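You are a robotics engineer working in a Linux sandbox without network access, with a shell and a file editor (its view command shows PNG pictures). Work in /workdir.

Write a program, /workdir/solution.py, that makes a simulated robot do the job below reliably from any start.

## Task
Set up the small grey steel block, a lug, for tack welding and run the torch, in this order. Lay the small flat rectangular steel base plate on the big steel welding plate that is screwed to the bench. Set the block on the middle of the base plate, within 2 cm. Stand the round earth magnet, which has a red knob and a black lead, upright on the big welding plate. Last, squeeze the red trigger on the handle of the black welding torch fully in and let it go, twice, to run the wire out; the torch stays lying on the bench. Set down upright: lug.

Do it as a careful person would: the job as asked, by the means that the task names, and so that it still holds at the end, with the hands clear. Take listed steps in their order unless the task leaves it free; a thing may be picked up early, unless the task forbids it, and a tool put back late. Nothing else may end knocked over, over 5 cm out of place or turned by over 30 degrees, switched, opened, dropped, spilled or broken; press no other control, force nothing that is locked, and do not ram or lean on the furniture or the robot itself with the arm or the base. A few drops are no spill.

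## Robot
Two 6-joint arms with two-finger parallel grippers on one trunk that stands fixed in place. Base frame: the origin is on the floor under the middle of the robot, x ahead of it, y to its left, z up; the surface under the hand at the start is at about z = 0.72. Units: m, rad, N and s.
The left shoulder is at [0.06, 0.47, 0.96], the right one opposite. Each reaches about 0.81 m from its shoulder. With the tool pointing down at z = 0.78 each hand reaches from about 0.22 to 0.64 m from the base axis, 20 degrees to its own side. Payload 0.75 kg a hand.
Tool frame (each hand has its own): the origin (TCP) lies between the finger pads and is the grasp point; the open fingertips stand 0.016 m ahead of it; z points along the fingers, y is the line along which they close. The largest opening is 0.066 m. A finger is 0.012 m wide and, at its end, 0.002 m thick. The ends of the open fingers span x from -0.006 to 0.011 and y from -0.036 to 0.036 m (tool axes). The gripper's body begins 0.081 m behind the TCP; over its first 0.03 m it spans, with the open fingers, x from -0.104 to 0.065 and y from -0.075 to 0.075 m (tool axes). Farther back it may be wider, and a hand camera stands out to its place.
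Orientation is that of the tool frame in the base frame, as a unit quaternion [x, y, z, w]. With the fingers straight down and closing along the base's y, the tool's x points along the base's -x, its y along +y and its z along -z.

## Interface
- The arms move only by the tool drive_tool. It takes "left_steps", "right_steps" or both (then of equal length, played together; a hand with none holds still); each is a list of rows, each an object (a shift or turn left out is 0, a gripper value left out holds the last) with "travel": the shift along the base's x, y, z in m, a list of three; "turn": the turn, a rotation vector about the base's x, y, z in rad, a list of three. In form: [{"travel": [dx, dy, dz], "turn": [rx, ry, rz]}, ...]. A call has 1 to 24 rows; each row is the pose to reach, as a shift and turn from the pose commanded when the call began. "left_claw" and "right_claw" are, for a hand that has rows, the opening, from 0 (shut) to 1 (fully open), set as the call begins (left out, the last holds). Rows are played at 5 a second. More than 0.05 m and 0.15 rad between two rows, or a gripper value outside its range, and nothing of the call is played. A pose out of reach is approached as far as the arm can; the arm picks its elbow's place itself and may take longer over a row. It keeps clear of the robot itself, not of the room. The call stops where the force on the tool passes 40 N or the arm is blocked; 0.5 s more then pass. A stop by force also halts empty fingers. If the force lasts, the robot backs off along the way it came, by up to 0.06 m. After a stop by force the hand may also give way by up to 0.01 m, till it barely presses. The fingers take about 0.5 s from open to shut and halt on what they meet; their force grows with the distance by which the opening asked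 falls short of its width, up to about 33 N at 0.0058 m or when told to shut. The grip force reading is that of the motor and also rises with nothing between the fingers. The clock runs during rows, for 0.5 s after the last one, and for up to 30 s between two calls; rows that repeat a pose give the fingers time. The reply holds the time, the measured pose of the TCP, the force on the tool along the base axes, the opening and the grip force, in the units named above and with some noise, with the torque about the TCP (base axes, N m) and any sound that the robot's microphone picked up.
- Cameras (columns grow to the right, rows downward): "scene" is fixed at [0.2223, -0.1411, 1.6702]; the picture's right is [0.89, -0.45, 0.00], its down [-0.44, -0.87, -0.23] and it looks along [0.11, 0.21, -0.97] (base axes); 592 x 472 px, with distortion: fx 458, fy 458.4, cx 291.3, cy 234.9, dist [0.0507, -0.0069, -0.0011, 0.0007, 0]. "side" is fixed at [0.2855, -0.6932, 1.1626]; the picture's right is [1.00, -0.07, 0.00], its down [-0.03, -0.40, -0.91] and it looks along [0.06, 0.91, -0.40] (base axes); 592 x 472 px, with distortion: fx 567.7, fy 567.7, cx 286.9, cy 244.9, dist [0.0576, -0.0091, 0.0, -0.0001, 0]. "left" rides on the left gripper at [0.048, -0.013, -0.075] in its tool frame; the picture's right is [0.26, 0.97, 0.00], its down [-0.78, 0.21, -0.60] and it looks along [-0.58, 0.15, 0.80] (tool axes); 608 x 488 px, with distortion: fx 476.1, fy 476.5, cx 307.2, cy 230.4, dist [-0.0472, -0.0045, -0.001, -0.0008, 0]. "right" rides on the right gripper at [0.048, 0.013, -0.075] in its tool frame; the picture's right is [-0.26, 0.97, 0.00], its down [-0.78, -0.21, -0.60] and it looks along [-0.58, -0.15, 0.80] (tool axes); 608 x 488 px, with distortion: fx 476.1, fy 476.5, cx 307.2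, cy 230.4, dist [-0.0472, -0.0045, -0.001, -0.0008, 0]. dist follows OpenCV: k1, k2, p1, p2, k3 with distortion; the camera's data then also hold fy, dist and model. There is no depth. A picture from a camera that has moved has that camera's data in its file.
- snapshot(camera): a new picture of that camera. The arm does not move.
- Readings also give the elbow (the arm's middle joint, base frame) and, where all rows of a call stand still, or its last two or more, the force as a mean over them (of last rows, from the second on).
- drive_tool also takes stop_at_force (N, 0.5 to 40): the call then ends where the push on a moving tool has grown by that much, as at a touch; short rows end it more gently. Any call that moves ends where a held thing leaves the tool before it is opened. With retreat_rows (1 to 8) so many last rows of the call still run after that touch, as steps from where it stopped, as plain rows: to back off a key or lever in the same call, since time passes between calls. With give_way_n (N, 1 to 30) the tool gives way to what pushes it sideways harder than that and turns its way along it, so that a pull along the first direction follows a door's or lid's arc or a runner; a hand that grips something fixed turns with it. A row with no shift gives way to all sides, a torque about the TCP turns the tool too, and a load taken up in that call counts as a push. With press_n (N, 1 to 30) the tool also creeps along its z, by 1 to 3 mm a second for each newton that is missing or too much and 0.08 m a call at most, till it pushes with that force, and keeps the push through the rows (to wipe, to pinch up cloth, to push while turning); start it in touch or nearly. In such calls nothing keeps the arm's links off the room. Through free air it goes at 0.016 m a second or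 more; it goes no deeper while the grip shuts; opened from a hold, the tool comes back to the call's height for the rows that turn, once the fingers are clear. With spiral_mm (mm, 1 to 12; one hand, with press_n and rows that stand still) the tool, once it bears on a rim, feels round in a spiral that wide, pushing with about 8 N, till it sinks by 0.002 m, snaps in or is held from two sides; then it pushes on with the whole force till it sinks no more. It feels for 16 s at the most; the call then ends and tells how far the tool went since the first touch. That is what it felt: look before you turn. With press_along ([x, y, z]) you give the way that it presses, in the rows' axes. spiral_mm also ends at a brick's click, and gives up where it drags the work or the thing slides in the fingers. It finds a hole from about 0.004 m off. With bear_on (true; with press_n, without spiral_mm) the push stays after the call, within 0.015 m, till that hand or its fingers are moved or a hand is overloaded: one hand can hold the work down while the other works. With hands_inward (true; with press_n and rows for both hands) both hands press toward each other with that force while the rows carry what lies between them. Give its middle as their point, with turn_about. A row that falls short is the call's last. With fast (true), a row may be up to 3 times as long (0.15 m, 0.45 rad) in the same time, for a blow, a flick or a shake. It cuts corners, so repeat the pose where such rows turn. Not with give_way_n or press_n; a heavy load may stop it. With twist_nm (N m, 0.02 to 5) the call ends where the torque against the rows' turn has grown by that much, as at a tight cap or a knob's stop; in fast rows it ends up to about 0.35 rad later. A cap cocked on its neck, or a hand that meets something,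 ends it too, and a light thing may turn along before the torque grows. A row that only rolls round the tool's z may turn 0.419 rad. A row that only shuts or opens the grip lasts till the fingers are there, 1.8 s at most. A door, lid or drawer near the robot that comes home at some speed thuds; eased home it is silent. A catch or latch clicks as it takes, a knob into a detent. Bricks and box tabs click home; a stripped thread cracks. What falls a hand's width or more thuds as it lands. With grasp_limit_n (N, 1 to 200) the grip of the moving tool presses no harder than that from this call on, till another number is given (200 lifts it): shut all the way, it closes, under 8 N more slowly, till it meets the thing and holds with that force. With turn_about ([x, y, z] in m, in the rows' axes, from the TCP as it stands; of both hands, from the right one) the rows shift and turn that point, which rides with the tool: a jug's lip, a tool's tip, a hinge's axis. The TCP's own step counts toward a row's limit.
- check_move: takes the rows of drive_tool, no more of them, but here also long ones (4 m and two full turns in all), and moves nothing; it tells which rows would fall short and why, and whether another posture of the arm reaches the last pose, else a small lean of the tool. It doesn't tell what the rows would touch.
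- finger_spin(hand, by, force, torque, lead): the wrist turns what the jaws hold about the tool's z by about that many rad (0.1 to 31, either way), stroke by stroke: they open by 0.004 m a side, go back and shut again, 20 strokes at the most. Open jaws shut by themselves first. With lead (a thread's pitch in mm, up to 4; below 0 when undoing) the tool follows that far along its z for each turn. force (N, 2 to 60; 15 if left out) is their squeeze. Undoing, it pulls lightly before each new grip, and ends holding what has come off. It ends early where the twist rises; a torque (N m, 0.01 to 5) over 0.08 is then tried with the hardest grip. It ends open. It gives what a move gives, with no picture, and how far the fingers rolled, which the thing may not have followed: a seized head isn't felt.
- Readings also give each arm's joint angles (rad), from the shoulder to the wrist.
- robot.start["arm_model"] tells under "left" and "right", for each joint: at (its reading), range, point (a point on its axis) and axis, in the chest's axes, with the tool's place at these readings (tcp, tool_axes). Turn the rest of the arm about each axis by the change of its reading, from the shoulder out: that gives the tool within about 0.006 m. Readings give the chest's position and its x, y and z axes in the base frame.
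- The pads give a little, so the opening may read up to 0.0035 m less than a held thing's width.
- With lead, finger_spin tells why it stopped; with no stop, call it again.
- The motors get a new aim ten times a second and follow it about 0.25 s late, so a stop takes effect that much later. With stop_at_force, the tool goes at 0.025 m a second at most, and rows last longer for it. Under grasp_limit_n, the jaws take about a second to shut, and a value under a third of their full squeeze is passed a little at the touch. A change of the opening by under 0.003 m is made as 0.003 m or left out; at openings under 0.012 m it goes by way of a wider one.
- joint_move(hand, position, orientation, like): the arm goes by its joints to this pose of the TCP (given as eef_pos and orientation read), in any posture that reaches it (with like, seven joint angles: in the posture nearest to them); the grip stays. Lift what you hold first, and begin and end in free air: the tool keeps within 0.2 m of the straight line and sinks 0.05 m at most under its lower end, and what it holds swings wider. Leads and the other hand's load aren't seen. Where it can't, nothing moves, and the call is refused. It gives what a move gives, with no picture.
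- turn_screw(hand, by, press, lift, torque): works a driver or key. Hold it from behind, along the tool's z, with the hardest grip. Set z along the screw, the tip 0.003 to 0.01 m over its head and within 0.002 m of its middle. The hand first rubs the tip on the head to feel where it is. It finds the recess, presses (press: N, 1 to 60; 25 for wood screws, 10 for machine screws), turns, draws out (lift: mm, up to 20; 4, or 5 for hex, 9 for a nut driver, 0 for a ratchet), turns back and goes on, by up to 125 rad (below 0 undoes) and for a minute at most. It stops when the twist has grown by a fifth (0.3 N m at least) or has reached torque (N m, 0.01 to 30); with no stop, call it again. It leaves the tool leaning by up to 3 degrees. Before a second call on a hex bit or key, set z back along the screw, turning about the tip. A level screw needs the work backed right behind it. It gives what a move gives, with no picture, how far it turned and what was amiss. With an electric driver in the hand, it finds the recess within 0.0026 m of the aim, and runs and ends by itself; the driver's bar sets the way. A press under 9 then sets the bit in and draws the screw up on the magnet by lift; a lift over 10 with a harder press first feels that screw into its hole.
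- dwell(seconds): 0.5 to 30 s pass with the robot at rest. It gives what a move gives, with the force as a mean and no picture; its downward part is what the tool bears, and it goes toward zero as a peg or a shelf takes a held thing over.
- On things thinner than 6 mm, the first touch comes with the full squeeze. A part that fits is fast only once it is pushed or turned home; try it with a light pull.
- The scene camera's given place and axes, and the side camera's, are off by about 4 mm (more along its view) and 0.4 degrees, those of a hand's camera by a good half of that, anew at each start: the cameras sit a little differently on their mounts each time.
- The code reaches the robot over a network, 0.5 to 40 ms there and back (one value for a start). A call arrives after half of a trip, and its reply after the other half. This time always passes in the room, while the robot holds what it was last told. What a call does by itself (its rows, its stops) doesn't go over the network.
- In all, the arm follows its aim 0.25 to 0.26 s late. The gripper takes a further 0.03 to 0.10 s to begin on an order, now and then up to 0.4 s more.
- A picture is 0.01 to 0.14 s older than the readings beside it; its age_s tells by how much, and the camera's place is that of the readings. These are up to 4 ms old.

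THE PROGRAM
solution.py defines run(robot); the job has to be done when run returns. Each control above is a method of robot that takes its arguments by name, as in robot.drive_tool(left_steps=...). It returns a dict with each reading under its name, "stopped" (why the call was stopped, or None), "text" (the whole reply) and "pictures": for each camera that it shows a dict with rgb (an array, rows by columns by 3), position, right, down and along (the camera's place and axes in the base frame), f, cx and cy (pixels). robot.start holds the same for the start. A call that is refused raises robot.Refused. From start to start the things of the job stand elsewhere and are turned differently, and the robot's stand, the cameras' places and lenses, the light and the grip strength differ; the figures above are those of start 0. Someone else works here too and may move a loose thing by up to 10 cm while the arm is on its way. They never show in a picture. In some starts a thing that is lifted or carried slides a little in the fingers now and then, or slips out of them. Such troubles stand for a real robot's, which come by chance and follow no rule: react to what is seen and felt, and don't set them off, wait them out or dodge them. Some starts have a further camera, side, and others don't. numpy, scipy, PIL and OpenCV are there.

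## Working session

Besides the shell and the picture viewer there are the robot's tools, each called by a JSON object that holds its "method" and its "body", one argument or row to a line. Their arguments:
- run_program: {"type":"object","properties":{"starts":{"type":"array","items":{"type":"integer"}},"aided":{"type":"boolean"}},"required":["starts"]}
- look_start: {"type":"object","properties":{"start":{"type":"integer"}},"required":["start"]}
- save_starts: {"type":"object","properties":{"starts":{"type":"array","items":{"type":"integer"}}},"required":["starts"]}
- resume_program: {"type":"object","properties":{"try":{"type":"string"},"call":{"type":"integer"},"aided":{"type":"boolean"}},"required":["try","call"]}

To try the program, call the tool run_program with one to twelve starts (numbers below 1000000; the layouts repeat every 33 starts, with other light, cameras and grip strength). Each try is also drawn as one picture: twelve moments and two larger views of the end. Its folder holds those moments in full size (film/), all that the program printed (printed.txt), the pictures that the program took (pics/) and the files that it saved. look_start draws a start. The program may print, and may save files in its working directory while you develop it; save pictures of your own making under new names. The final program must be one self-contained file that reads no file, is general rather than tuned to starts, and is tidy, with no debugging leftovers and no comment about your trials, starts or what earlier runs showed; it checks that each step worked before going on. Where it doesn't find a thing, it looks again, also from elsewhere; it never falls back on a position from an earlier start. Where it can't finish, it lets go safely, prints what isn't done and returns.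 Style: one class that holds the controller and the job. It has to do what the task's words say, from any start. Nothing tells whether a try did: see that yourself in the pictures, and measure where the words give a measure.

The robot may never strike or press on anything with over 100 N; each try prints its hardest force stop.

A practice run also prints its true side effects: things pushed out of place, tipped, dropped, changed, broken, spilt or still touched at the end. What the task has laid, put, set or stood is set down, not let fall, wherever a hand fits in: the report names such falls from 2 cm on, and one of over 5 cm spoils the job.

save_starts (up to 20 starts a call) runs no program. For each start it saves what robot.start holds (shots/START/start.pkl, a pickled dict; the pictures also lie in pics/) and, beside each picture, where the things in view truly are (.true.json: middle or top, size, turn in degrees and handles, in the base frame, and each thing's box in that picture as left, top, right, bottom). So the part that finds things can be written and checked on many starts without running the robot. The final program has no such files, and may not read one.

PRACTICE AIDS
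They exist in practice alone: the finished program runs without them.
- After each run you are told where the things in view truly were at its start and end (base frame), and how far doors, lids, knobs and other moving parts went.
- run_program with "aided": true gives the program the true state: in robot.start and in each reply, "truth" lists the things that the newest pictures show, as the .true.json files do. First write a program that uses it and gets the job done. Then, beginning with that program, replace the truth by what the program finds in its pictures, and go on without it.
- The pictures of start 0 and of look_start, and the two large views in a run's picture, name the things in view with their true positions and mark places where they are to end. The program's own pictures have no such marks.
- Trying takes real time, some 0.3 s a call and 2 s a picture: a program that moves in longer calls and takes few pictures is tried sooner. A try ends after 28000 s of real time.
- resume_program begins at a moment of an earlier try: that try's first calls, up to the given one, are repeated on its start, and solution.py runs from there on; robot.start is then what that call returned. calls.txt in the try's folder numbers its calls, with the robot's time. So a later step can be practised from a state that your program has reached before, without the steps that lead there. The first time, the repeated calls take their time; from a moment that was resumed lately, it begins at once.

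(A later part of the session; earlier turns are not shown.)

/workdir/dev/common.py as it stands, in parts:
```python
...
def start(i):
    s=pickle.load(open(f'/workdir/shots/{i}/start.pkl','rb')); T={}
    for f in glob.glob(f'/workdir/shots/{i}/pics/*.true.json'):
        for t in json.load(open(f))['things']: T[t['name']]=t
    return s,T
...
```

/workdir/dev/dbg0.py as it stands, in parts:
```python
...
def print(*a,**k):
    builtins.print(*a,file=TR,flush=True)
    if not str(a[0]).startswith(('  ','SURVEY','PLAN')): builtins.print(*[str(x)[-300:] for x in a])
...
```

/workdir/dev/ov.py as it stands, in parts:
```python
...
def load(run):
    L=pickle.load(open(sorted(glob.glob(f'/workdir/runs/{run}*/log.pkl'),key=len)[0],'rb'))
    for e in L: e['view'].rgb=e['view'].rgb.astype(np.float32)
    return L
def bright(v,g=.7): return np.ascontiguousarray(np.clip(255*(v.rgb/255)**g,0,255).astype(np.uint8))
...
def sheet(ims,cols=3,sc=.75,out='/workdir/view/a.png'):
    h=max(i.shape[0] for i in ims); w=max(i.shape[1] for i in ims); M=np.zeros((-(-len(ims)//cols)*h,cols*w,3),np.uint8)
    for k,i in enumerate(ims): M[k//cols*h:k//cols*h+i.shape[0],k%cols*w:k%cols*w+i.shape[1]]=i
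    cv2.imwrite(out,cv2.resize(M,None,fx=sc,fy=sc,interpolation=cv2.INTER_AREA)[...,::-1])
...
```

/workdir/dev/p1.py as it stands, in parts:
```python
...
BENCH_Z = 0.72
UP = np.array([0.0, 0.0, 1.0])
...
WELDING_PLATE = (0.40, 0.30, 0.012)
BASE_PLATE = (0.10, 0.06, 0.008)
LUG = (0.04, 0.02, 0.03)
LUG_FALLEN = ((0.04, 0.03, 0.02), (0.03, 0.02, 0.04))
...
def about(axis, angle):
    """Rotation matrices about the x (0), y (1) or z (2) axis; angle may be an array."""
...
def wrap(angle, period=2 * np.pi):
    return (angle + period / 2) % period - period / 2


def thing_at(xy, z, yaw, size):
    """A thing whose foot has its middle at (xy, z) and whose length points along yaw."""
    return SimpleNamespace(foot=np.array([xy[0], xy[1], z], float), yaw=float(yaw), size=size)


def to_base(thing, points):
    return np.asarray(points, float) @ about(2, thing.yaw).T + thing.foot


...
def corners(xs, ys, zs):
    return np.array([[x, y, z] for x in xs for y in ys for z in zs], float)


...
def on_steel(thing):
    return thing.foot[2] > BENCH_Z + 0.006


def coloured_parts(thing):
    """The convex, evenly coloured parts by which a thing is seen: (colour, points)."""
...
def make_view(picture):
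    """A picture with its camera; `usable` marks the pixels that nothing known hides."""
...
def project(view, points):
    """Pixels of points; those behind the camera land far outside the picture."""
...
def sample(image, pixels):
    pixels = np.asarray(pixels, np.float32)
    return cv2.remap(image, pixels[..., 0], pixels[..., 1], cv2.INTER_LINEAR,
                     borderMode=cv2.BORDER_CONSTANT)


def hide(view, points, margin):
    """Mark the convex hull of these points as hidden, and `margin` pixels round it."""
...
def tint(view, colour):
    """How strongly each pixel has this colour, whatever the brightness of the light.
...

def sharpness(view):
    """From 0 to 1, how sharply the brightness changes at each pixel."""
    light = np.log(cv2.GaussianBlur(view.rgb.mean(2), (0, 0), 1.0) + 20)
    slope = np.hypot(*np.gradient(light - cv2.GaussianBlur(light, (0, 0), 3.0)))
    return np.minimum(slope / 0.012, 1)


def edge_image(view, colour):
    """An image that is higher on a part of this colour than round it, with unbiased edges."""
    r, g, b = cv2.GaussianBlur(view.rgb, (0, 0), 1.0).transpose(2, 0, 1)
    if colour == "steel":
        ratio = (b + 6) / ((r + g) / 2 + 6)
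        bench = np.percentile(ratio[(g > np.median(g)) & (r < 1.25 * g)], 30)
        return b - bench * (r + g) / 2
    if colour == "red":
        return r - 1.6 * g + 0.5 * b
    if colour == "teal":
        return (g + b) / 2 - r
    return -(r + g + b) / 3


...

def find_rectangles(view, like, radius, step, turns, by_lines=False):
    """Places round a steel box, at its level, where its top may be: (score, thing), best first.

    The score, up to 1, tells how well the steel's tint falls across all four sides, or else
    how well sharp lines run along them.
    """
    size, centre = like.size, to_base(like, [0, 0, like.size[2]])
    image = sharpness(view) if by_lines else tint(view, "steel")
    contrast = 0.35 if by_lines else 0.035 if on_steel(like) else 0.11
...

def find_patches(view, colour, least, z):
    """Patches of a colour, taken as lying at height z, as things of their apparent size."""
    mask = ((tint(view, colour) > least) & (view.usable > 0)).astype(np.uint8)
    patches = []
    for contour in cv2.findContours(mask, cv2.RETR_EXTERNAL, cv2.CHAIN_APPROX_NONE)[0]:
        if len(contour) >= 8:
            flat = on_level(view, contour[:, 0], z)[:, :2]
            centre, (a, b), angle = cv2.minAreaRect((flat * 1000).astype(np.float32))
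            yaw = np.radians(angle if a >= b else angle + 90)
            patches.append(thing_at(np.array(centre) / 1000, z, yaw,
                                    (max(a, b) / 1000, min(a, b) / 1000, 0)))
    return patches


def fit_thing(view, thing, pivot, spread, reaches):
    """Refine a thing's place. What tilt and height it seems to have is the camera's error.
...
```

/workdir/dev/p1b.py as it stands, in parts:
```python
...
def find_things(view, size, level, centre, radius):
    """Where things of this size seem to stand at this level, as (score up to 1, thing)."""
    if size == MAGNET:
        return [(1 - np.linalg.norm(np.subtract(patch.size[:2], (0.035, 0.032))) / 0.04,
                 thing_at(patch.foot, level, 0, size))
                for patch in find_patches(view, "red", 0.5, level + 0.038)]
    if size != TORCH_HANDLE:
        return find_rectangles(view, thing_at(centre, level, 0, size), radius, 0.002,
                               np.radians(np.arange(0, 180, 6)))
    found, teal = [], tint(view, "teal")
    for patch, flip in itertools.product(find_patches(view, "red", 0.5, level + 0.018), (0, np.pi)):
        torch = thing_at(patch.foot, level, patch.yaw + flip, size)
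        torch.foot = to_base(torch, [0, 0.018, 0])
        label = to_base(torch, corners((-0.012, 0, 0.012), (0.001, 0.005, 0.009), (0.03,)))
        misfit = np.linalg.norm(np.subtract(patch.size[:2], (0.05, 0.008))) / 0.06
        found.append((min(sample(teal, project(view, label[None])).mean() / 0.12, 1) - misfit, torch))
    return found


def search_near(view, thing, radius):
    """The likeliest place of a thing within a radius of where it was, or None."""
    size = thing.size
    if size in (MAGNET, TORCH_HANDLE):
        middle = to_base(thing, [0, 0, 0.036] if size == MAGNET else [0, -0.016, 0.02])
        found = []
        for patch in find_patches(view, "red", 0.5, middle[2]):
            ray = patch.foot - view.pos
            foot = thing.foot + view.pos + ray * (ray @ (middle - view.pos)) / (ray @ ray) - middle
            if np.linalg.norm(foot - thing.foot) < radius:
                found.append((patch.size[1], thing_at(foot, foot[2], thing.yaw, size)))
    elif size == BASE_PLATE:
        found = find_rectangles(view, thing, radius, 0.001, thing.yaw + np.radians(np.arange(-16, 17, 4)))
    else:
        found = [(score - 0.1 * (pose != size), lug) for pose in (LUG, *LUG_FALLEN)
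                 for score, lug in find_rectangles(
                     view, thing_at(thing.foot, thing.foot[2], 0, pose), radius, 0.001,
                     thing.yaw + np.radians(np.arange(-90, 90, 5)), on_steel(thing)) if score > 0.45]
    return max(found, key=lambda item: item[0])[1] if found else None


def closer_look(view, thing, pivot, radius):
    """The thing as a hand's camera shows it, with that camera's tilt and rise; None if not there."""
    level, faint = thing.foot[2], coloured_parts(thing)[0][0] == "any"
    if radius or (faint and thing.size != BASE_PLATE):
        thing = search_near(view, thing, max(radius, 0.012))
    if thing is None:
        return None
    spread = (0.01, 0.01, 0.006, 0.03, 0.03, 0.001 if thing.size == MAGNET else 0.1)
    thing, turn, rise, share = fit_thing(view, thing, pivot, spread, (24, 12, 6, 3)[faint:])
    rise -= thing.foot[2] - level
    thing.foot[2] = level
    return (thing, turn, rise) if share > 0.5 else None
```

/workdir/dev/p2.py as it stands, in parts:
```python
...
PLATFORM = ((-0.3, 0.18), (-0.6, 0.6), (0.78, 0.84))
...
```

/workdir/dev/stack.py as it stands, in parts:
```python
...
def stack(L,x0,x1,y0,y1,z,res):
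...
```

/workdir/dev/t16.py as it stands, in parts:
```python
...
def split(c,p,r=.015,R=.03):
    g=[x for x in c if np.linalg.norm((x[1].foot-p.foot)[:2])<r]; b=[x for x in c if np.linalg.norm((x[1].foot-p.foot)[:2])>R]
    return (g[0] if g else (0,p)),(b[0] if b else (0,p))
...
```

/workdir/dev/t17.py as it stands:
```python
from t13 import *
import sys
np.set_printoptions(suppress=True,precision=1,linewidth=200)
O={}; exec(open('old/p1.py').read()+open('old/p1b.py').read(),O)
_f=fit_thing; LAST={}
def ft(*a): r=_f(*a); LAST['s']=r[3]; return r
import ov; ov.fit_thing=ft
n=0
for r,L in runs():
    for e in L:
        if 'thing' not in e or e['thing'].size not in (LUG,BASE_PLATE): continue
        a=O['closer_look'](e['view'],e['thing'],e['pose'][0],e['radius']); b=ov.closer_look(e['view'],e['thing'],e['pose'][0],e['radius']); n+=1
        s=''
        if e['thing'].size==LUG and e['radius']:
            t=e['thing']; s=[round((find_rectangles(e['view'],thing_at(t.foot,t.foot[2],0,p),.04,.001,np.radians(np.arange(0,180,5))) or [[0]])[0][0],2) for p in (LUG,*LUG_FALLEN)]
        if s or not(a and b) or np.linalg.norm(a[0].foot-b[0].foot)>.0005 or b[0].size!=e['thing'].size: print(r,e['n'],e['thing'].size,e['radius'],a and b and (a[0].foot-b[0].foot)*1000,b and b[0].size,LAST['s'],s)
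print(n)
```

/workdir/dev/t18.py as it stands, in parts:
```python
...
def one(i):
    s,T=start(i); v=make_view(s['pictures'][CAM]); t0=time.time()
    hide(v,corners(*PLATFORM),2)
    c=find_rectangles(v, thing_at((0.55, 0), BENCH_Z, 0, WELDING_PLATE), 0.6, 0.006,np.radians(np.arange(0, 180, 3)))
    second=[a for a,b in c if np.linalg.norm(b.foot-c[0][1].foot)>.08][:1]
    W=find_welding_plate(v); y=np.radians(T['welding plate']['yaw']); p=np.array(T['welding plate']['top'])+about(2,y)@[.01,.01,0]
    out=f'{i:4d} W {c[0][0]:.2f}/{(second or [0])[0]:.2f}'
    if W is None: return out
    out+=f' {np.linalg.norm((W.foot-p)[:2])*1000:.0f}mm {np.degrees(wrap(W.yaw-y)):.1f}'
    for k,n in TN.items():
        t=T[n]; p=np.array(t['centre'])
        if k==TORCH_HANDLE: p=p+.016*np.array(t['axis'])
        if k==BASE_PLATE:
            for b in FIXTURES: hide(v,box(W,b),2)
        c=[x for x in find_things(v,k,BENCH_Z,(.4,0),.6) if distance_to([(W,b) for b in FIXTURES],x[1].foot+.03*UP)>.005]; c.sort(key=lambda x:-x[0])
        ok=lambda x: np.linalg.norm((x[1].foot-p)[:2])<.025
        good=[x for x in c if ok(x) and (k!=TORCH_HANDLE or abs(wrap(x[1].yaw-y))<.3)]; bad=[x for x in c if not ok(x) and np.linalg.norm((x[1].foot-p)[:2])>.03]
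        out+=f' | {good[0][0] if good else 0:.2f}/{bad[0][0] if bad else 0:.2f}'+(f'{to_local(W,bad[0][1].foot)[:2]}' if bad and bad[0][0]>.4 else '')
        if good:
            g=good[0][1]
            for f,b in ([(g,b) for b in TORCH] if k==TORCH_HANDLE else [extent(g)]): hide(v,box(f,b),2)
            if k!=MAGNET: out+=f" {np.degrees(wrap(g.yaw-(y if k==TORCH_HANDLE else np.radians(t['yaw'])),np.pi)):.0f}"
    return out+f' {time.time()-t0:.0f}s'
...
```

View /workdir/view/a.png

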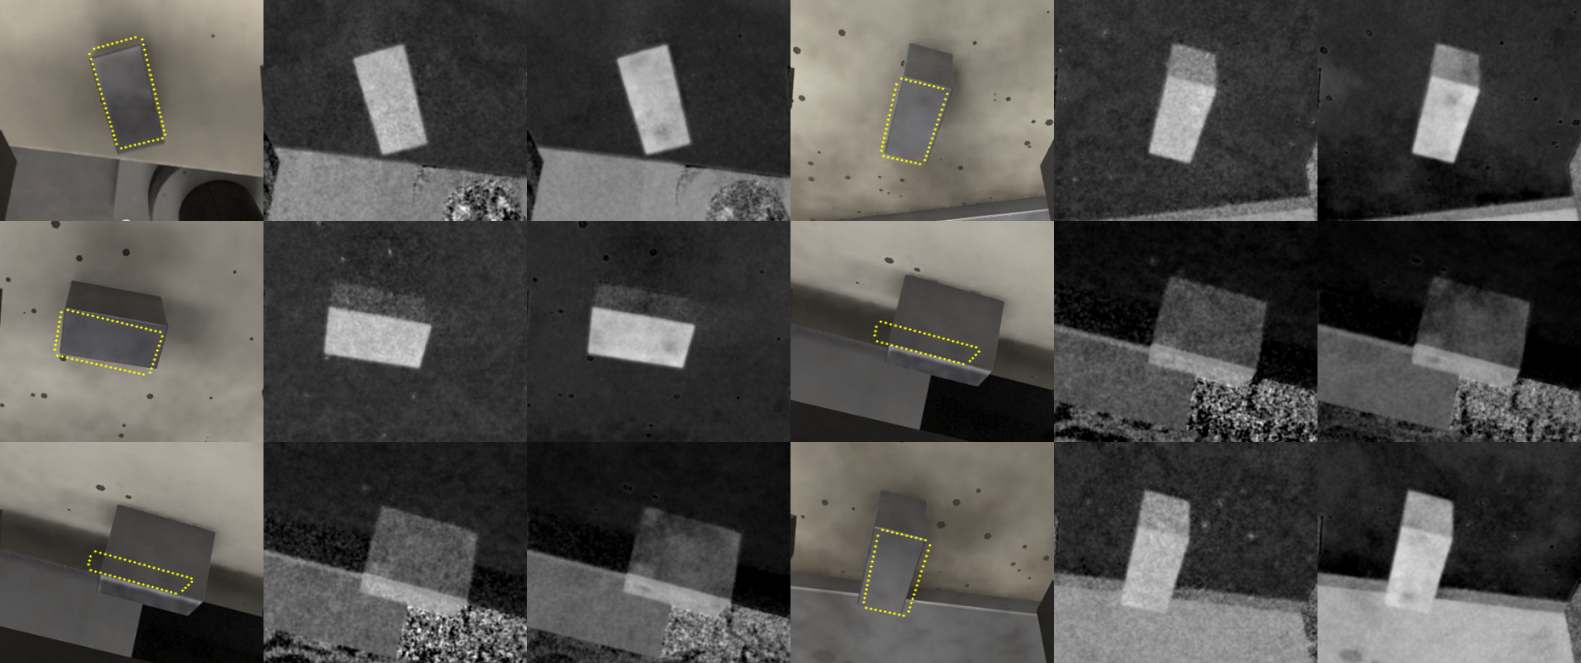

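```bash
cd /workdir/dev; python3 - <<'E'
s=open('p1b.py').read()
a=s.index("    elif size == BASE_PLATE:"); b=s.index("def closer_look")
s=s[:a]+'''    else:
        poses, swing = ((BASE_PLATE,), 16) if size == BASE_PLATE else ((LUG, *LUG_FALLEN), 88)
        turns = thing.yaw + np.radians(np.arange(-swing, swing + 1, 4))
        found = [(score - 0.15 * (pose != size), box) for pose in poses
                 for score, box in find_rectangles(view, thing_at(thing.foot, thing.foot[2], 0, pose),
                                                   radius, 0.001, turns, by_lines(thing))
                 if score > 0.45 or not on_steel(thing)]
    return max(found, key=lambda item: item[0])[1] if found else None


'''+s[b:]
s=s.replace('''    level, faint = thing.foot[2], coloured_parts(thing)[0][0] == "any"
    if radius or (faint and thing.size != BASE_PLATE):
''','''    level = thing.foot[2]
    if radius or by_lines(thing):
''').replace('''    thing, turn, rise, share = fit_thing(view, thing, pivot, spread, (24, 12, 6, 3)[faint:])
''','''    reaches = (8, 4, 3) if by_lines(thing) else (24, 12, 6, 3)
    thing, turn, rise, share = fit_thing(view, thing, pivot, spread, reaches)
''').replace('''def search_near(''','''def by_lines(thing):
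    """A lug that stands on steel has that steel's tint, and shows only by its edges."""
    return on_steel(thing) and thing.size in (LUG, *LUG_FALLEN)


def search_near(''')
s=s.replace('''        return find_rectangles(view, thing_at(centre, level, 0, size), radius, 0.002,
                               np.radians(np.arange(0, 180, 6)))''','''        step, turn = (0.003, 7.5) if size == BASE_PLATE else (0.002, 15)
        return find_rectangles(view, thing_at(centre, level, 0, size), radius, step,
                               np.radians(np.arange(0, 180, turn)))''')
open('p1b.py','w').write(s)
s=open('p1.py').read().replace("by_lines","lines"); open('p1.py','w').write(s)
s=open('t18.py').read()
s=s.replace("    hide(v,corners(*PLATFORM),2)\n",'''    hide(v,corners(*PLATFORM),2)
    for h in HANDS:
        p=np.array(s[h+'_eef_pos']); e=np.array(s[h+'_elbow']); ax=Rotation.from_quat(s[h+'_orientation']).as_matrix(); w=p-ax[:,2]*.2
        cube=corners((-1,1),(-1,1),(-1,1))
        for a,b,r in ((SHOULDER[h],e,.035),(e,w,.03),(w,p-ax[:,2]*.12,.035)): hide(v,np.vstack([a+cube*r,b+cube*r]),1)
        hide(v,p+corners((-.12,.07),(-.03,.03),(-.14,-.07))@ax.T,1); hide(v,p+corners((-.025,.025),(-.075,.075),(-.11,-.03))@ax.T,1); hide(v,p+corners((-.01,.01),(-.04,.04),(-.03,.016))@ax.T,1)
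''').replace("(.4,0),.6","(.42,0),.55").replace("Pool(4)","Pool(2)")
open('t18.py','w').write(s)
E
python3 t17.py; python3 t18.py scene
```

```text
007_start12 28 (0.04, 0.02, 0.03) 0.04 [-0.1 -0.1  0. ] (0.04, 0.02, 0.03) 0.6637931034482759 [0.97, 0.65, 0.58]
007_start16 29 (0.04, 0.02, 0.03) 0.04 [-0.  -0.1  0. ] (0.04, 0.02, 0.03) 1.0 [0.71, 0.51, 0.48]
007_start2 6 (0.1, 0.06, 0.008) 0.04 [-0.3 -0.5  0. ] (0.1, 0.06, 0.008) 0.9794520547945206 
007_start2 34 (0.04, 0.02, 0.03) 0.04 [0. 0. 0.] (0.04, 0.02, 0.03) 1.0 [0.98, 0.68, 0.53]
007_start22 45 (0.04, 0.02, 0.03) 0.04 [ 0.  -0.1  0. ] (0.04, 0.02, 0.03) 1.0 [0.96, 0.72, 0.61]
007_start22 47 (0.04, 0.02, 0.03) 0.0 None None 0.10365853658536585 
007_start22 53 (0.04, 0.02, 0.03) 0.04 [-0.3 -1.1  0. ] (0.04, 0.02, 0.03) 0.524390243902439 [0.33, 0.16, 0.31]
007_start22 66 (0.04, 0.02, 0.03) 0.04 [18.4  6.6  0. ] (0.04, 0.02, 0.03) 0.5301204819277109 [0.29, 0.16, 0.28]
007_start30 40 (0.04, 0.02, 0.03) 0.04 [-14.9   2.    0. ] (0.04, 0.02, 0.03) 0.845360824742268 [0.44, 0.37, 0.43]
007_start8 45 (0.04, 0.02, 0.03) 0.04 [0. 0. 0.] (0.04, 0.02, 0.03) 1.0 [0.98, 0.67, 0.61]
40
   0 W 0.61/0.40 5mm -0.2 | 0.88/-1.51 -1 | 0.57/0.00 | 0.98/0.45[ 0.23 -0.25] -0 | 0.65/0.28 3 5s
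   1 W 0.46/0.35
   2 W 0.61/0.26 11mm 0.2 | 0.90/-1.35 -0 | 0.79/0.00 | 0.88/0.30 -3 | 0.70/0.44[ 0.28 -0.44] 5 5s
   3 W 0.59/0.45 4mm 0.2 | 0.92/-1.71 -0 | 0.82/0.00 | 0.96/0.48[ 0.35 -0.31] 3 | 0.16/0.25 -57 5s
   4 W 0.59/0.27 6mm 0.0 | 0.82/-1.39 1 | 0.77/0.00 | 0.98/0.27 2 | 0.65/0.21 4 5s
   5 W 0.52/0.44 3mm -0.4 | 0.98/-1.36 -0 | 0.92/0.00 | 0.98/0.27 1 | 0.00/0.31 6s
   6 W 0.57/0.28 4mm 0.4 | 0.82/-0.62 1 | 0.68/0.00 | 0.98/0.33 4 | 0.66/0.21 -8 5s
   7 W 0.51/0.37 4mm -0.1 | 0.85/-1.22 0 | 0.00/0.00 | 0.98/0.29 3 | 0.00/0.51[0.24 0.31] 4s
   8 W 0.56/0.34 10mm -0.0 | 0.64/-1.16 0 | 0.84/0.00 | 0.96/0.38 -2 | 0.79/0.30 6 5s
   9 W 0.58/0.31 6mm 0.1 | 0.86/-1.87 0 | 0.73/0.00 | 0.98/0.25 2 | 0.67/0.65[ 0.2  -0.45] 7 4s
  10 W 0.59/0.28 9mm -0.5 | 0.00/-1.64 | 0.80/0.00 | 0.79/0.36 2 | 0.73/0.26 -6 4s
  11 W 0.57/0.27 7mm -0.3 | 0.52/-1.58 -2 | 0.86/0.00 | 0.98/0.30 3 | 0.70/0.36 -13 4s
  12 W 0.59/0.26 6mm -0.0 | 0.45/-2.28 -1 | 0.81/0.00 | 0.76/0.40[ 0.28 -0.47] -1 | 0.65/0.43[ 0.22 -0.51] -7 4s
  13 W 0.36/0.29
  14 W 0.58/0.27 7mm 0.1 | 0.86/-1.01 -1 | 0.81/0.00 | 0.79/0.22 -2 | 0.72/0.65[ 0.27 -0.44] 6 4s
  15 W 0.48/0.22
  16 W 0.55/0.43 5mm 0.1 | 0.85/-1.71 1 | 0.81/0.00 | 0.97/0.42[ 0.14 -0.39] -4 | 0.79/0.52[ 0.17 -0.47] -3 4s
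  17 W 0.58/0.43 12mm 0.7 | 0.83/-2.32 1 | 0.85/0.00 | 0.98/0.26 -1 | 0.76/0.26 2 4s
  18 W 0.56/0.33 11mm -0.0 | 0.82/-1.98 1 | 0.81/0.00 | 0.93/0.36 -2 | 0.00/0.22 4s
  19 W 0.60/0.29 7mm -0.0 | 0.81/-1.77 1 | 0.65/0.00 | 0.98/0.54[ 0.24 -0.35] 0 | 0.71/0.19 -5 4s
  20 W 0.58/0.37 2mm -0.1 | 0.96/-1.18 -0 | 0.88/0.00 | 0.77/0.31 -3 | 0.00/0.34 4s
  21 W 0.66/0.42 649mm -93.8 | 0.95/-0.32 1 | 0.91/0.77[0.22 0.27] | 0.83/0.66[ 0.06 -0.51] 12 | 0.87/0.66[-0.09 -0.17] 6 5s
  22 W 0.59/0.26 5mm -0.2 | 0.54/-1.09 1 | 0.74/0.00 | 0.98/0.26 2 | 0.43/0.25 -28 5s
  23 W 0.58/0.23 10mm -0.0 | 0.00/-2.00 | 0.71/0.00 | 0.93/0.38 3 | 0.56/0.35 -8 4s
  24 W 0.54/0.22 5mm -0.1 | 0.50/-1.37 0 | 0.82/0.00 | 0.96/0.29 4 | 0.58/0.28 8 4s
  25 W 0.61/0.25 7mm -0.2 | 0.92/-0.99 2 | 0.78/0.00 | 0.98/0.31 -0 | 0.76/0.28 4 4s
  26 W 0.61/0.24 8mm -0.0 | 0.47/-1.67 0 | 0.84/0.00 | 0.80/0.33 -13 | 0.62/0.21 -3 5s
  27 W 0.63/0.29 12mm 0.3 | 0.51/-1.74 4 | 0.77/0.00 | 0.77/0.35 0 | 0.60/0.24 -4 4s
  28 W 0.41/0.25
  29 W 0.54/0.25 5mm 0.2 | 0.00/-0.52 | 0.00/0.14 | 0.98/0.33 1 | 0.74/0.74[ 0.46 -0.12] -9 4s
  30 W 0.56/0.40 12mm 0.3 | 0.85/-1.74 -0 | 0.75/0.00 | 0.80/0.33 1 | 0.64/0.78[ 0.18 -0.43] -7 4s
  31 W 0.54/0.46 12mm -0.0 | 0.90/-1.37 -1 | 0.82/0.00 | 0.78/0.24 4 | 0.72/0.24 -2 4s
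  32 W 0.55/0.27 5mm -0.0 | 0.91/-1.22 2 | 0.70/0.00 | 0.98/0.23 -3 | 0.74/0.24 1 4s
  33 W 0.59/0.29 5mm -0.1 | 0.86/-1.32 -0 | 0.75/0.00 | 0.98/0.23 -0 | 0.30/0.23 -57 4s
  34 W 0.59/0.23 2mm 0.1 | 0.84/-1.95 -0 | 0.73/0.00 | 0.98/0.32 -2 | 0.69/0.32 -7 4s
  45 W 0.54/0.19 6mm -0.0 | 0.78/-1.81 1 | 0.74/0.00 | 0.98/0.48[ 0.21 -0.57] -1 | 0.61/0.76[ 0.18 -0.53] 8 4s
  66 W 0.58/0.31 11mm -0.2 | 0.59/-1.37 -5 | 0.86/0.20 | 0.96/0.47[ 0.15 -0.29] -8 | 0.64/0.25 3 4s
  78 W 0.58/0.20 1mm 0.3 | 0.47/-1.87 0 | 0.80/0.00 | 0.98/0.38 -1 | 0.72/0.54[ 0.16 -0.53] -7 4s
 100 W 0.44/0.24
1000 W 0.56/0.21 15mm 0.1 | 0.00/-1.20 | 0.74/0.00 | 0.96/0.34 -5 | 0.00/0.37 4s
```

```bash
cd /workdir/dev; cat > t20.py <<'E'
from ov import *
from common import start
def g8(x,lo,hi): return np.repeat(np.clip((x-lo)/(hi-lo)*255,0,255).astype(np.uint8)[...,None],3,2)
ims=[]
for i,loc in ((30,(.18,-.43)),(45,(.18,-.53)),(14,(.27,-.44))):
    s,T=start(i); v=make_view(s['pictures']['scene']); y=np.radians(T['welding plate']['yaw']); W=thing_at(np.array(T['welding plate']['top'])+about(2,y)@[.01,.01,0],BENCH_Z,y,WELDING_PLATE)
    hide(v,corners(*PLATFORM),2); t=tint(v,'steel'); m=sample(t,project(v,W.foot[None,None]+[[[0,0,0],[.05,0,0],[0,.05,0]]])).mean()
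    for im in (bright(v),g8(t,m-.15,m+.08)):
        im[v.usable==0,2]//=2; c=project(v,to_base(W,[*loc,.03])); cv2.circle(im,tuple(int(x) for x in c),18,(0,255,0),1); ims.append(im)
    print(i,to_base(W,[*loc,0]))
sheet(ims[::2]+ims[1::2],3,.9)
E
python3 t20.py
```

```text
30 [ 1.80000000e-01 -2.77555756e-17  7.20000000e-01]
45 [ 0.19795419 -0.12765476  0.72      ]
14 [0.17 0.01 0.72]
```

View /workdir/view/a.png

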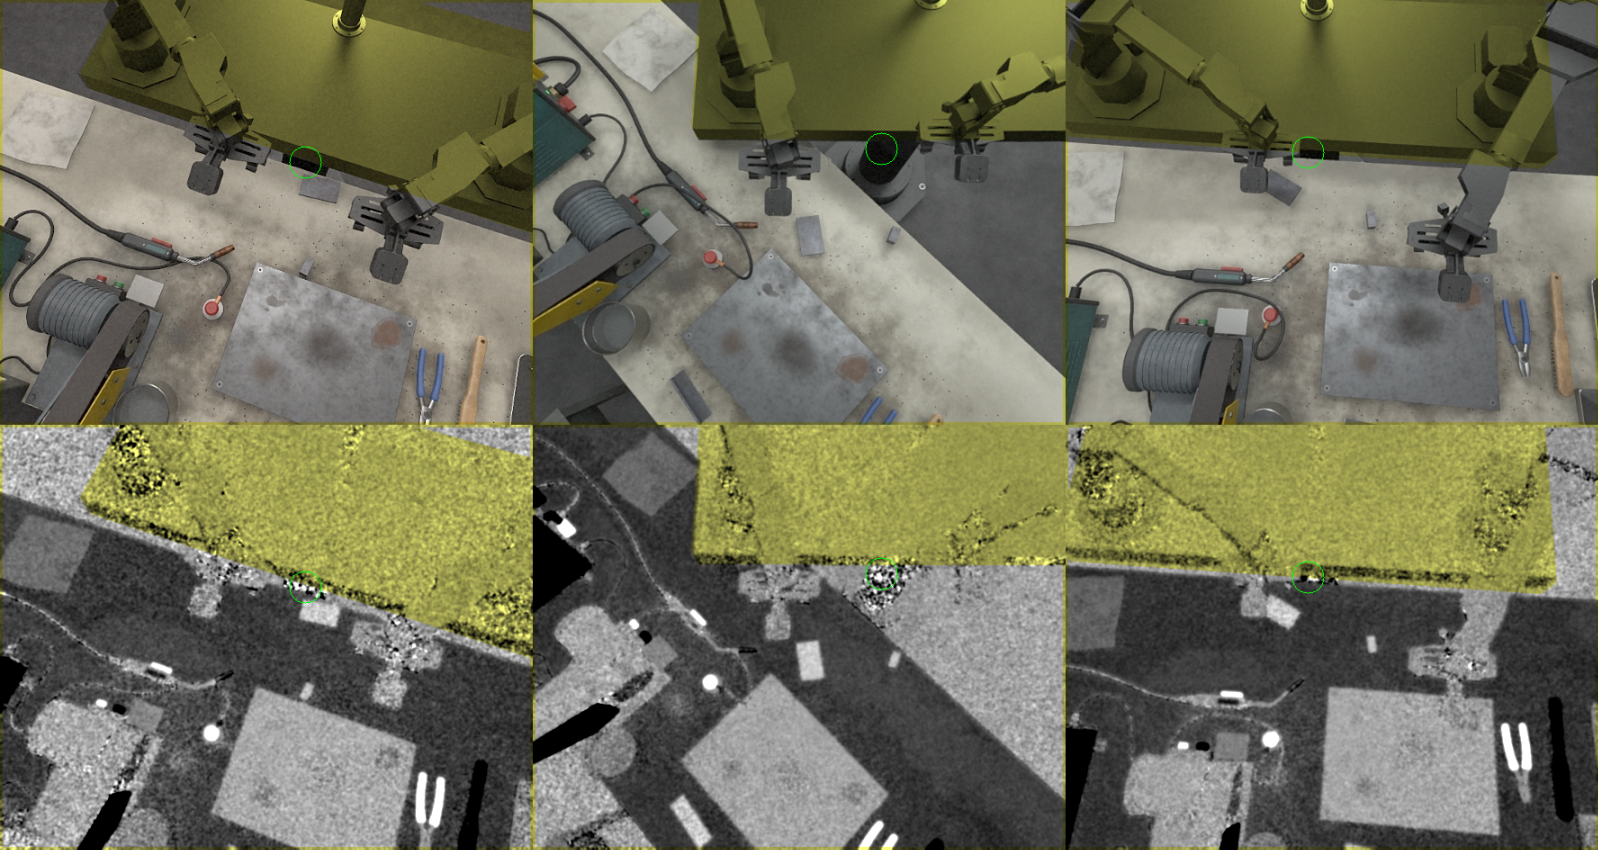

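```bash
cd /workdir/dev; cat > t21.py <<'E'
from ov import *
import ov,os
np.set_printoptions(suppress=True,precision=2,linewidth=200)
O={}; exec(open('old/p1.py').read()+open('old/p1b.py').read(),O)
def allruns():
    for r in sorted(glob.glob('/workdir/runs/00[567]*/log.pkl')):
        L=pickle.load(open(r,'rb'))
        for e in L: e['view'].rgb=e['view'].rgb.astype(np.float32)
        yield r.split('/')[-2],L
if __name__=='__main__':
  newt=ov.tint
  for r,L in allruns():
    e=[e for e in L if e['cam']=='scene'][1 if len(L)>6 else 0]; v=e['view']; W=e['plate']
    if W is not None:
        t=tint(v,'steel'); f=lambda x,y: np.median(sample(t,project(v,to_base(W,corners(x,y,(.012,)))[None])))
        xs=np.linspace(-.1,.1,20)
        print(r,'W contrast',np.array([f(xs,[-.125])-f(xs,[-.175]),f([.175],xs)-f([.225],xs),f([-.175],xs)-f([-.22],xs)]),find_rectangles(v,W,.03,.006,[W.yaw])[0][0])
    for e in L:
        if 'thing' not in e or e['thing'].size!=LUG or not e['radius']: continue
        t=e['thing']; v=e['view']; a=O['closer_look'](v,t,e['pose'][0],.04)
        if not a: continue
        out=f"   {e['n']}"
        for name in ('new','old','lines'):
            ov.tint=(lambda v,c: O['tint'](v,c)*.7) if name=='old' else newt
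            c=ov.find_rectangles(v,t,.04,.001,t.yaw+np.radians(np.arange(-88,89,4)),name=='lines')
            d=[np.linalg.norm((x[1].foot-a[0].foot)[:2])<.006 and abs(wrap(x[1].yaw-a[0].yaw,np.pi))<.2 for x in c]
            fall=max((ov.find_rectangles(v,thing_at(t.foot,t.foot[2],0,p),.04,.001,t.yaw+np.radians(np.arange(-88,89,4)),name=='lines') or [[0]])[0][0] for p in LUG_FALLEN)
            out+=f' | {name} good {max([x[0] for x,k in zip(c,d) if k]+[0]):.2f} bad {max([x[0] for x,k in zip(c,d) if not k]+[0]):.2f} fallen {fall:.2f}'
        ov.tint=newt
        print(out)
E
python3 t21.py
```

```text
005_start1 W contrast [0.11 0.1  0.09] 0.5890308916568756
   39 | new good 0.98 bad 0.93 fallen 0.68 | old good 0.95 bad 0.82 fallen 0.62 | lines good 0.87 bad 0.38 fallen 0.40
006_start2 W contrast [0.1  0.1  0.11] 0.6032035872340202
   28 | new good 0.18 bad 0.17 fallen 0.36 | old good 0.16 bad 0.17 fallen 0.31 | lines good 0.00 bad 0.30 fallen 0.32
   37 | new good 0.98 bad 0.92 fallen 0.69 | old good 0.93 bad 0.79 fallen 0.62 | lines good 0.94 bad 0.39 fallen 0.55
006_start28 W contrast [0.09 0.1  0.  ] 0.28069943163011757
   27 | new good 0.00 bad 0.72 fallen 0.62 | old good 0.00 bad 0.68 fallen 0.55 | lines good 0.59 bad 0.33 fallen 0.42
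006_start7 W contrast [0.1  0.11 0.09] 0.5874339193105698
   29 | new good 0.98 bad 0.86 fallen 0.66 | old good 0.91 bad 0.77 fallen 0.60 | lines good 0.98 bad 0.51 fallen 0.40
007_start12 W contrast [0.1  0.09 0.11] 0.5803687497973442
   28 | new good 0.97 bad 0.89 fallen 0.66 | old good 0.85 bad 0.75 fallen 0.56 | lines good 0.86 bad 0.46 fallen 0.42
007_start16 W contrast [0.1  0.09 0.  ] 0.5623496770858765
   29 | new good 0.71 bad 0.67 fallen 0.51 | old good 0.74 bad 0.68 fallen 0.52 | lines good 0.90 bad 0.47 fallen 0.37
007_start2 W contrast [0.1 0.1 0.1] 0.6065692827105522
   34 | new good 0.98 bad 0.90 fallen 0.68 | old good 0.98 bad 0.89 fallen 0.67 | lines good 0.98 bad 0.47 fallen 0.41
007_start22 W contrast [0.1 0.1 0.1] 0.608367033302784
   45 | new good 0.96 bad 0.86 fallen 0.72 | old good 0.92 bad 0.78 fallen 0.63 | lines good 0.99 bad 0.56 fallen 0.60
   53 | new good 0.33 bad 0.31 fallen 0.31 | old good 0.23 bad 0.22 fallen 0.25 | lines good 0.00 bad 0.37 fallen 0.35
   66 | new good 0.00 bad 0.29 fallen 0.28 | old good 0.00 bad 0.23 fallen 0.23 | lines good 0.24 bad 0.33 fallen 0.33
007_start30 W contrast [0.1  0.09 0.  ] 0.5308329612016678
   40 | new good 0.37 bad 0.44 fallen 0.42 | old good 0.42 bad 0.43 fallen 0.46 | lines good 0.31 bad 0.86 fallen 0.38
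007_start8 W contrast [ 0.09  0.09 -0.  ] 0.5595335215330124
   45 | new good 0.98 bad 0.86 fallen 0.67 | old good 0.93 bad 0.75 fallen 0.59 | lines good 0.77 bad 0.36 fallen 0.35
```

```bash
cd /workdir/dev; python3 - <<'E'
s=open('p1.py').read()
a=s.index('def find_rectangles'); b=s.index('def find_patches')
s=s[:a]+'''def level_grid(half, step):
    axis = np.arange(-half, half + 1) * step
    return np.stack([*np.meshgrid(axis, axis), np.zeros((len(axis),) * 2)], -1)


def find_rectangles(view, like, radius, step, turns):
    """Places round a steel box, at its level, where its top may be, as (score, thing).

    The score, up to 1, tells how well the steel's tint falls across all four sides.
    """
    size, centre = like.size, to_base(like, [0, 0, like.size[2]])
    contrast = 0.035 if on_steel(like) else 0.1
    band = max(3, round(min(0.28 * size[1], 0.014) / step)) | 1
    half = int((radius + 0.7 * size[0]) / step)
    grid = level_grid(half, step)
    pixels = project(view, grid + centre)
    free = sample(np.float32(view.usable & (view.rgb.mean(2) > 16)), pixels)
    flat = np.dstack([sample(tint(view, "steel"), pixels) * free, free])
    long, short = size[0] / 2 / step, size[1] / 2 / step
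    found = []
    for yaw in turns:
        warp = cv2.getRotationMatrix2D((half, half), np.degrees(yaw), 1)
        turned = cv2.warpAffine(flat, warp, flat.shape[:2])
        falls = []
        for dim, (away, length) in enumerate([(short, long), (long, short)]):
            box = (int(1.7 * length) | 1, band)
            strip = cv2.blur(turned, box[::-1] if dim else box, borderType=cv2.BORDER_CONSTANT)
            mean = np.where(strip[..., 1] > 0.3, strip[..., 0] / (strip[..., 1] + 1e-6), np.nan)
            for sign in (-1, 1):
                inner, outer = (np.roll(mean, sign * round(away + k * (band + 1) / 2), dim)
                                for k in (-1, 1))
                falls.append((inner - outer) / contrast)
        falls = np.clip(falls, -1, 0.9 + 0.1 * np.tanh(falls))
        sides = np.isfinite(falls).sum(0)
        score = (np.nan_to_num(falls).sum(0) / (0.5 * sides + 2)
                 + np.nan_to_num(falls, nan=1).min(0) * sides / 4) / 2
        score[(sides < 3) | (np.hypot(grid[..., 0], grid[..., 1]) > radius)] = 0
        for row, column in np.argwhere((score == cv2.dilate(score, np.ones((9, 9)))) & (score > 0.3)):
            xy = centre + about(2, yaw) @ grid[row, column]
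            found.append((float(score[row, column]), thing_at(xy, like.foot[2], yaw, size)))
    return found


def find_block(view, like, radius):
    """The place round a small block at which sharp lines run best along all its edges in view.

    Returns (score, thing); the score is the share of those edges that shows.
    """
    light = np.log(cv2.GaussianBlur(view.rgb.mean(2), (0, 0), 1.0) + 20)
    slope = np.hypot(*np.gradient(light - cv2.GaussianBlur(light, (0, 0), 3.0)))
    lines = cv2.GaussianBlur(np.minimum(slope / 0.012, 1), (0, 0), 1.5)
    lines = (lines - cv2.GaussianBlur(lines, (0, 0), 7.0)) / 0.45
    lines = np.dstack([lines * view.usable, view.usable])
    edges = []
    for faces in corners((-1, 0, 1), (-1, 0, 1), (-1, 0, 1)):
        if np.abs(faces).sum() == 2:
            along = np.linspace(-0.8, 0.8, 2 + int(150 * np.dot(faces == 0, like.size)))
            edges.append((faces, (faces + along[:, None] * (faces == 0) + UP) * like.size / 2))
    step, rim = 0.001, 26
    grid = level_grid(int(radius / step) + rim, step) + like.foot
    feet = grid[rim:-rim, rim:-rim]
    layers = {z: sample(lines, project(view, grid + z * UP))
              for z in {point[2] for _, points in edges for point in points}}
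    found = []
    for yaw in like.yaw + np.radians(np.arange(-88, 89, 4)):
        eye, total = (view.pos - feet) @ about(2, yaw), 0
        for faces, points in edges:
            starts = np.round(points @ about(2, -yaw) / step).astype(int) + rim
            edge = sum(layers[z][row:row + len(feet), column:column + len(feet)]
                       for z, (column, row, _) in zip(points[:, 2], starts))
            edge[..., 0] = np.minimum(edge[..., 0], 0.8 * edge[..., 1] + 0.2 * edge[..., 0])
            total = total + edge * ((eye - points[0]) * faces > 0).any(-1, keepdims=True)
        score = total[..., 0] / np.maximum(total[..., 1], 24)
        foot = feet[np.unravel_index(score.argmax(), score.shape)]
        found.append((float(score.max()), thing_at(foot, foot[2], yaw, like.size)))
    return max(found, key=lambda item: item[0])


'''+s[b:]
a=s.index('def sharpness'); b=s.index('def edge_image'); s=s[:a]+s[b:]
open('p1.py','w').write(s)
E
cat > t22.py <<'E'
from t21 import *
import time
def wire(im,v,t,col):
    c=to_base(t,corners((-t.size[0]/2,t.size[0]/2),(-t.size[1]/2,t.size[1]/2),(0,t.size[2]))); p=project(v,c)
    for i in range(8):
        for k in (1,2,4):
            if not i&k:
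                for u in np.linspace(0,1,12): x,y=p[i]*(1-u)+p[i+k]*u; cv2.circle(im,(int(x*8),int(y*8)),8,col if i&1 else (255,255,0),-1,cv2.LINE_AA,3)
if __name__=='__main__':
  ims=[]
  for r,L in allruns():
    E=[e for e in L if e['cam']!='scene' and 'thing' not in e and e['things'][LUG].foot[2]>.735][:1]
    for e in L:
        if any(e is x for x in E): t=e['things'][LUG]; rad=.04
        elif 'thing' in e and e['thing'].size==LUG: t=e['thing']; rad=e['radius'] or .012
        else: continue
        v=e['view']; t0=time.time(); c=[find_block(v,thing_at(t.foot,t.foot[2],t.yaw,p),rad) for p in (LUG,*LUG_FALLEN)]; dt=time.time()-t0
        away=find_block(v,thing_at(t.foot+[0,.07,0],t.foot[2],t.yaw,LUG),.02)[0]
        print(r,e['n'],rad,np.array([x[0] for x in c]),f'away {away:.2f}',(c[0][1].foot-t.foot)[:2]*1000,f'{dt:.1f}s')
        if rad>.02:
            im=bright(v); wire(im,v,c[0][1],(0,255,0)); cv2.putText(im,f"{r[4:]} {e['n']}",(150,250),0,.6,(0,255,255),2); ims.append(im[:260,150:460])
  sheet(ims,6,.85)
E
python3 t22.py
```

```text
005_start1 39 0.04 [0.47 0.31 0.41] away 0.24 [  0. -11.] 1.0s
005_start1 41 0.012 [0.34 0.24 0.32] away 0.24 [-7.  1.] 0.3s
006_start2 28 0.04 [0.31 0.23 0.38] away 0.29 [40. 12.] 1.2s
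006_start2 30 0.012 [0.17 0.19 0.18] away 0.21 [ 8. -6.] 0.4s
006_start2 37 0.04 [0.5  0.37 0.49] away 0.26 [-4. -5.] 1.6s
006_start2 39 0.012 [0.49 0.36 0.41] away 0.07 [-3.  2.] 0.4s
006_start28 27 0.04 [0.41 0.31 0.27] away 0.10 [10. -1.] 0.9s
006_start28 29 0.012 [0.45 0.27 0.24] away 0.17 [-2.  1.] 0.4s
006_start7 29 0.04 [0.56 0.34 0.44] away 0.23 [-3. -5.] 0.8s
006_start7 31 0.012 [0.44 0.34 0.38] away 0.03 [2. 1.] 0.4s
007_start12 28 0.04 [0.44 0.33 0.4 ] away 0.19 [-3.  2.] 0.9s
007_start12 30 0.012 [0.47 0.31 0.39] away 0.25 [1. 0.] 0.3s
007_start12 47 0.04 [0.43 0.34 0.4 ] away 0.22 [0. 1.] 0.8s
007_start16 29 0.04 [0.49 0.31 0.39] away 0.15 [0. 2.] 0.8s
007_start16 31 0.012 [0.49 0.3  0.38] away 0.19 [ 1. -1.] 0.3s
007_start16 49 0.04 [0.51 0.37 0.37] away 0.32 [ 0. -1.] 0.8s
007_start2 34 0.04 [0.43 0.31 0.37] away 0.28 [-2. -5.] 1.1s
007_start2 36 0.012 [0.48 0.31 0.32] away 0.18 [-3.  2.] 0.2s
007_start2 54 0.04 [0.39 0.33 0.3 ] away 0.21 [ 8. -6.] 0.8s
007_start22 45 0.04 [0.5  0.33 0.3 ] away 0.13 [-2.  1.] 0.8s
007_start22 47 0.012 [0.15 0.11 0.14] away 0.15 [ -2. -12.] 0.3s
007_start22 53 0.04 [0.24 0.27 0.22] away 0.20 [-25. -27.] 1.0s
007_start22 55 0.012 [0.24 0.22 0.21] away 0.17 [9. 5.] 0.3s
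007_start22 66 0.04 [0.27 0.26 0.25] away 0.18 [-26. -25.] 0.8s
007_start22 68 0.012 [0.33 0.33 0.21] away 0.13 [2. 2.] 0.3s
007_start22 70 0.012 [0.37 0.28 0.19] away 0.14 [1. 0.] 0.2s
007_start22 86 0.04 [0.35 0.24 0.25] away 0.25 [ 6. -4.] 0.8s
007_start30 40 0.04 [0.42 0.29 0.33] away 0.13 [-1. -2.] 1.0s
007_start30 42 0.012 [0.24 0.21 0.3 ] away 0.15 [ 5. 10.] 0.3s
007_start30 60 0.04 [0.47 0.29 0.36] away 0.14 [15. -2.] 0.8s
007_start8 45 0.04 [0.35 0.28 0.29] away 0.19 [0. 4.] 0.8s
007_start8 47 0.012 [0.36 0.29 0.3 ] away 0.06 [1. 0.] 0.2s
007_start8 63 0.04 [0.39 0.31 0.32] away 0.21 [2. 1.] 0.8s
```

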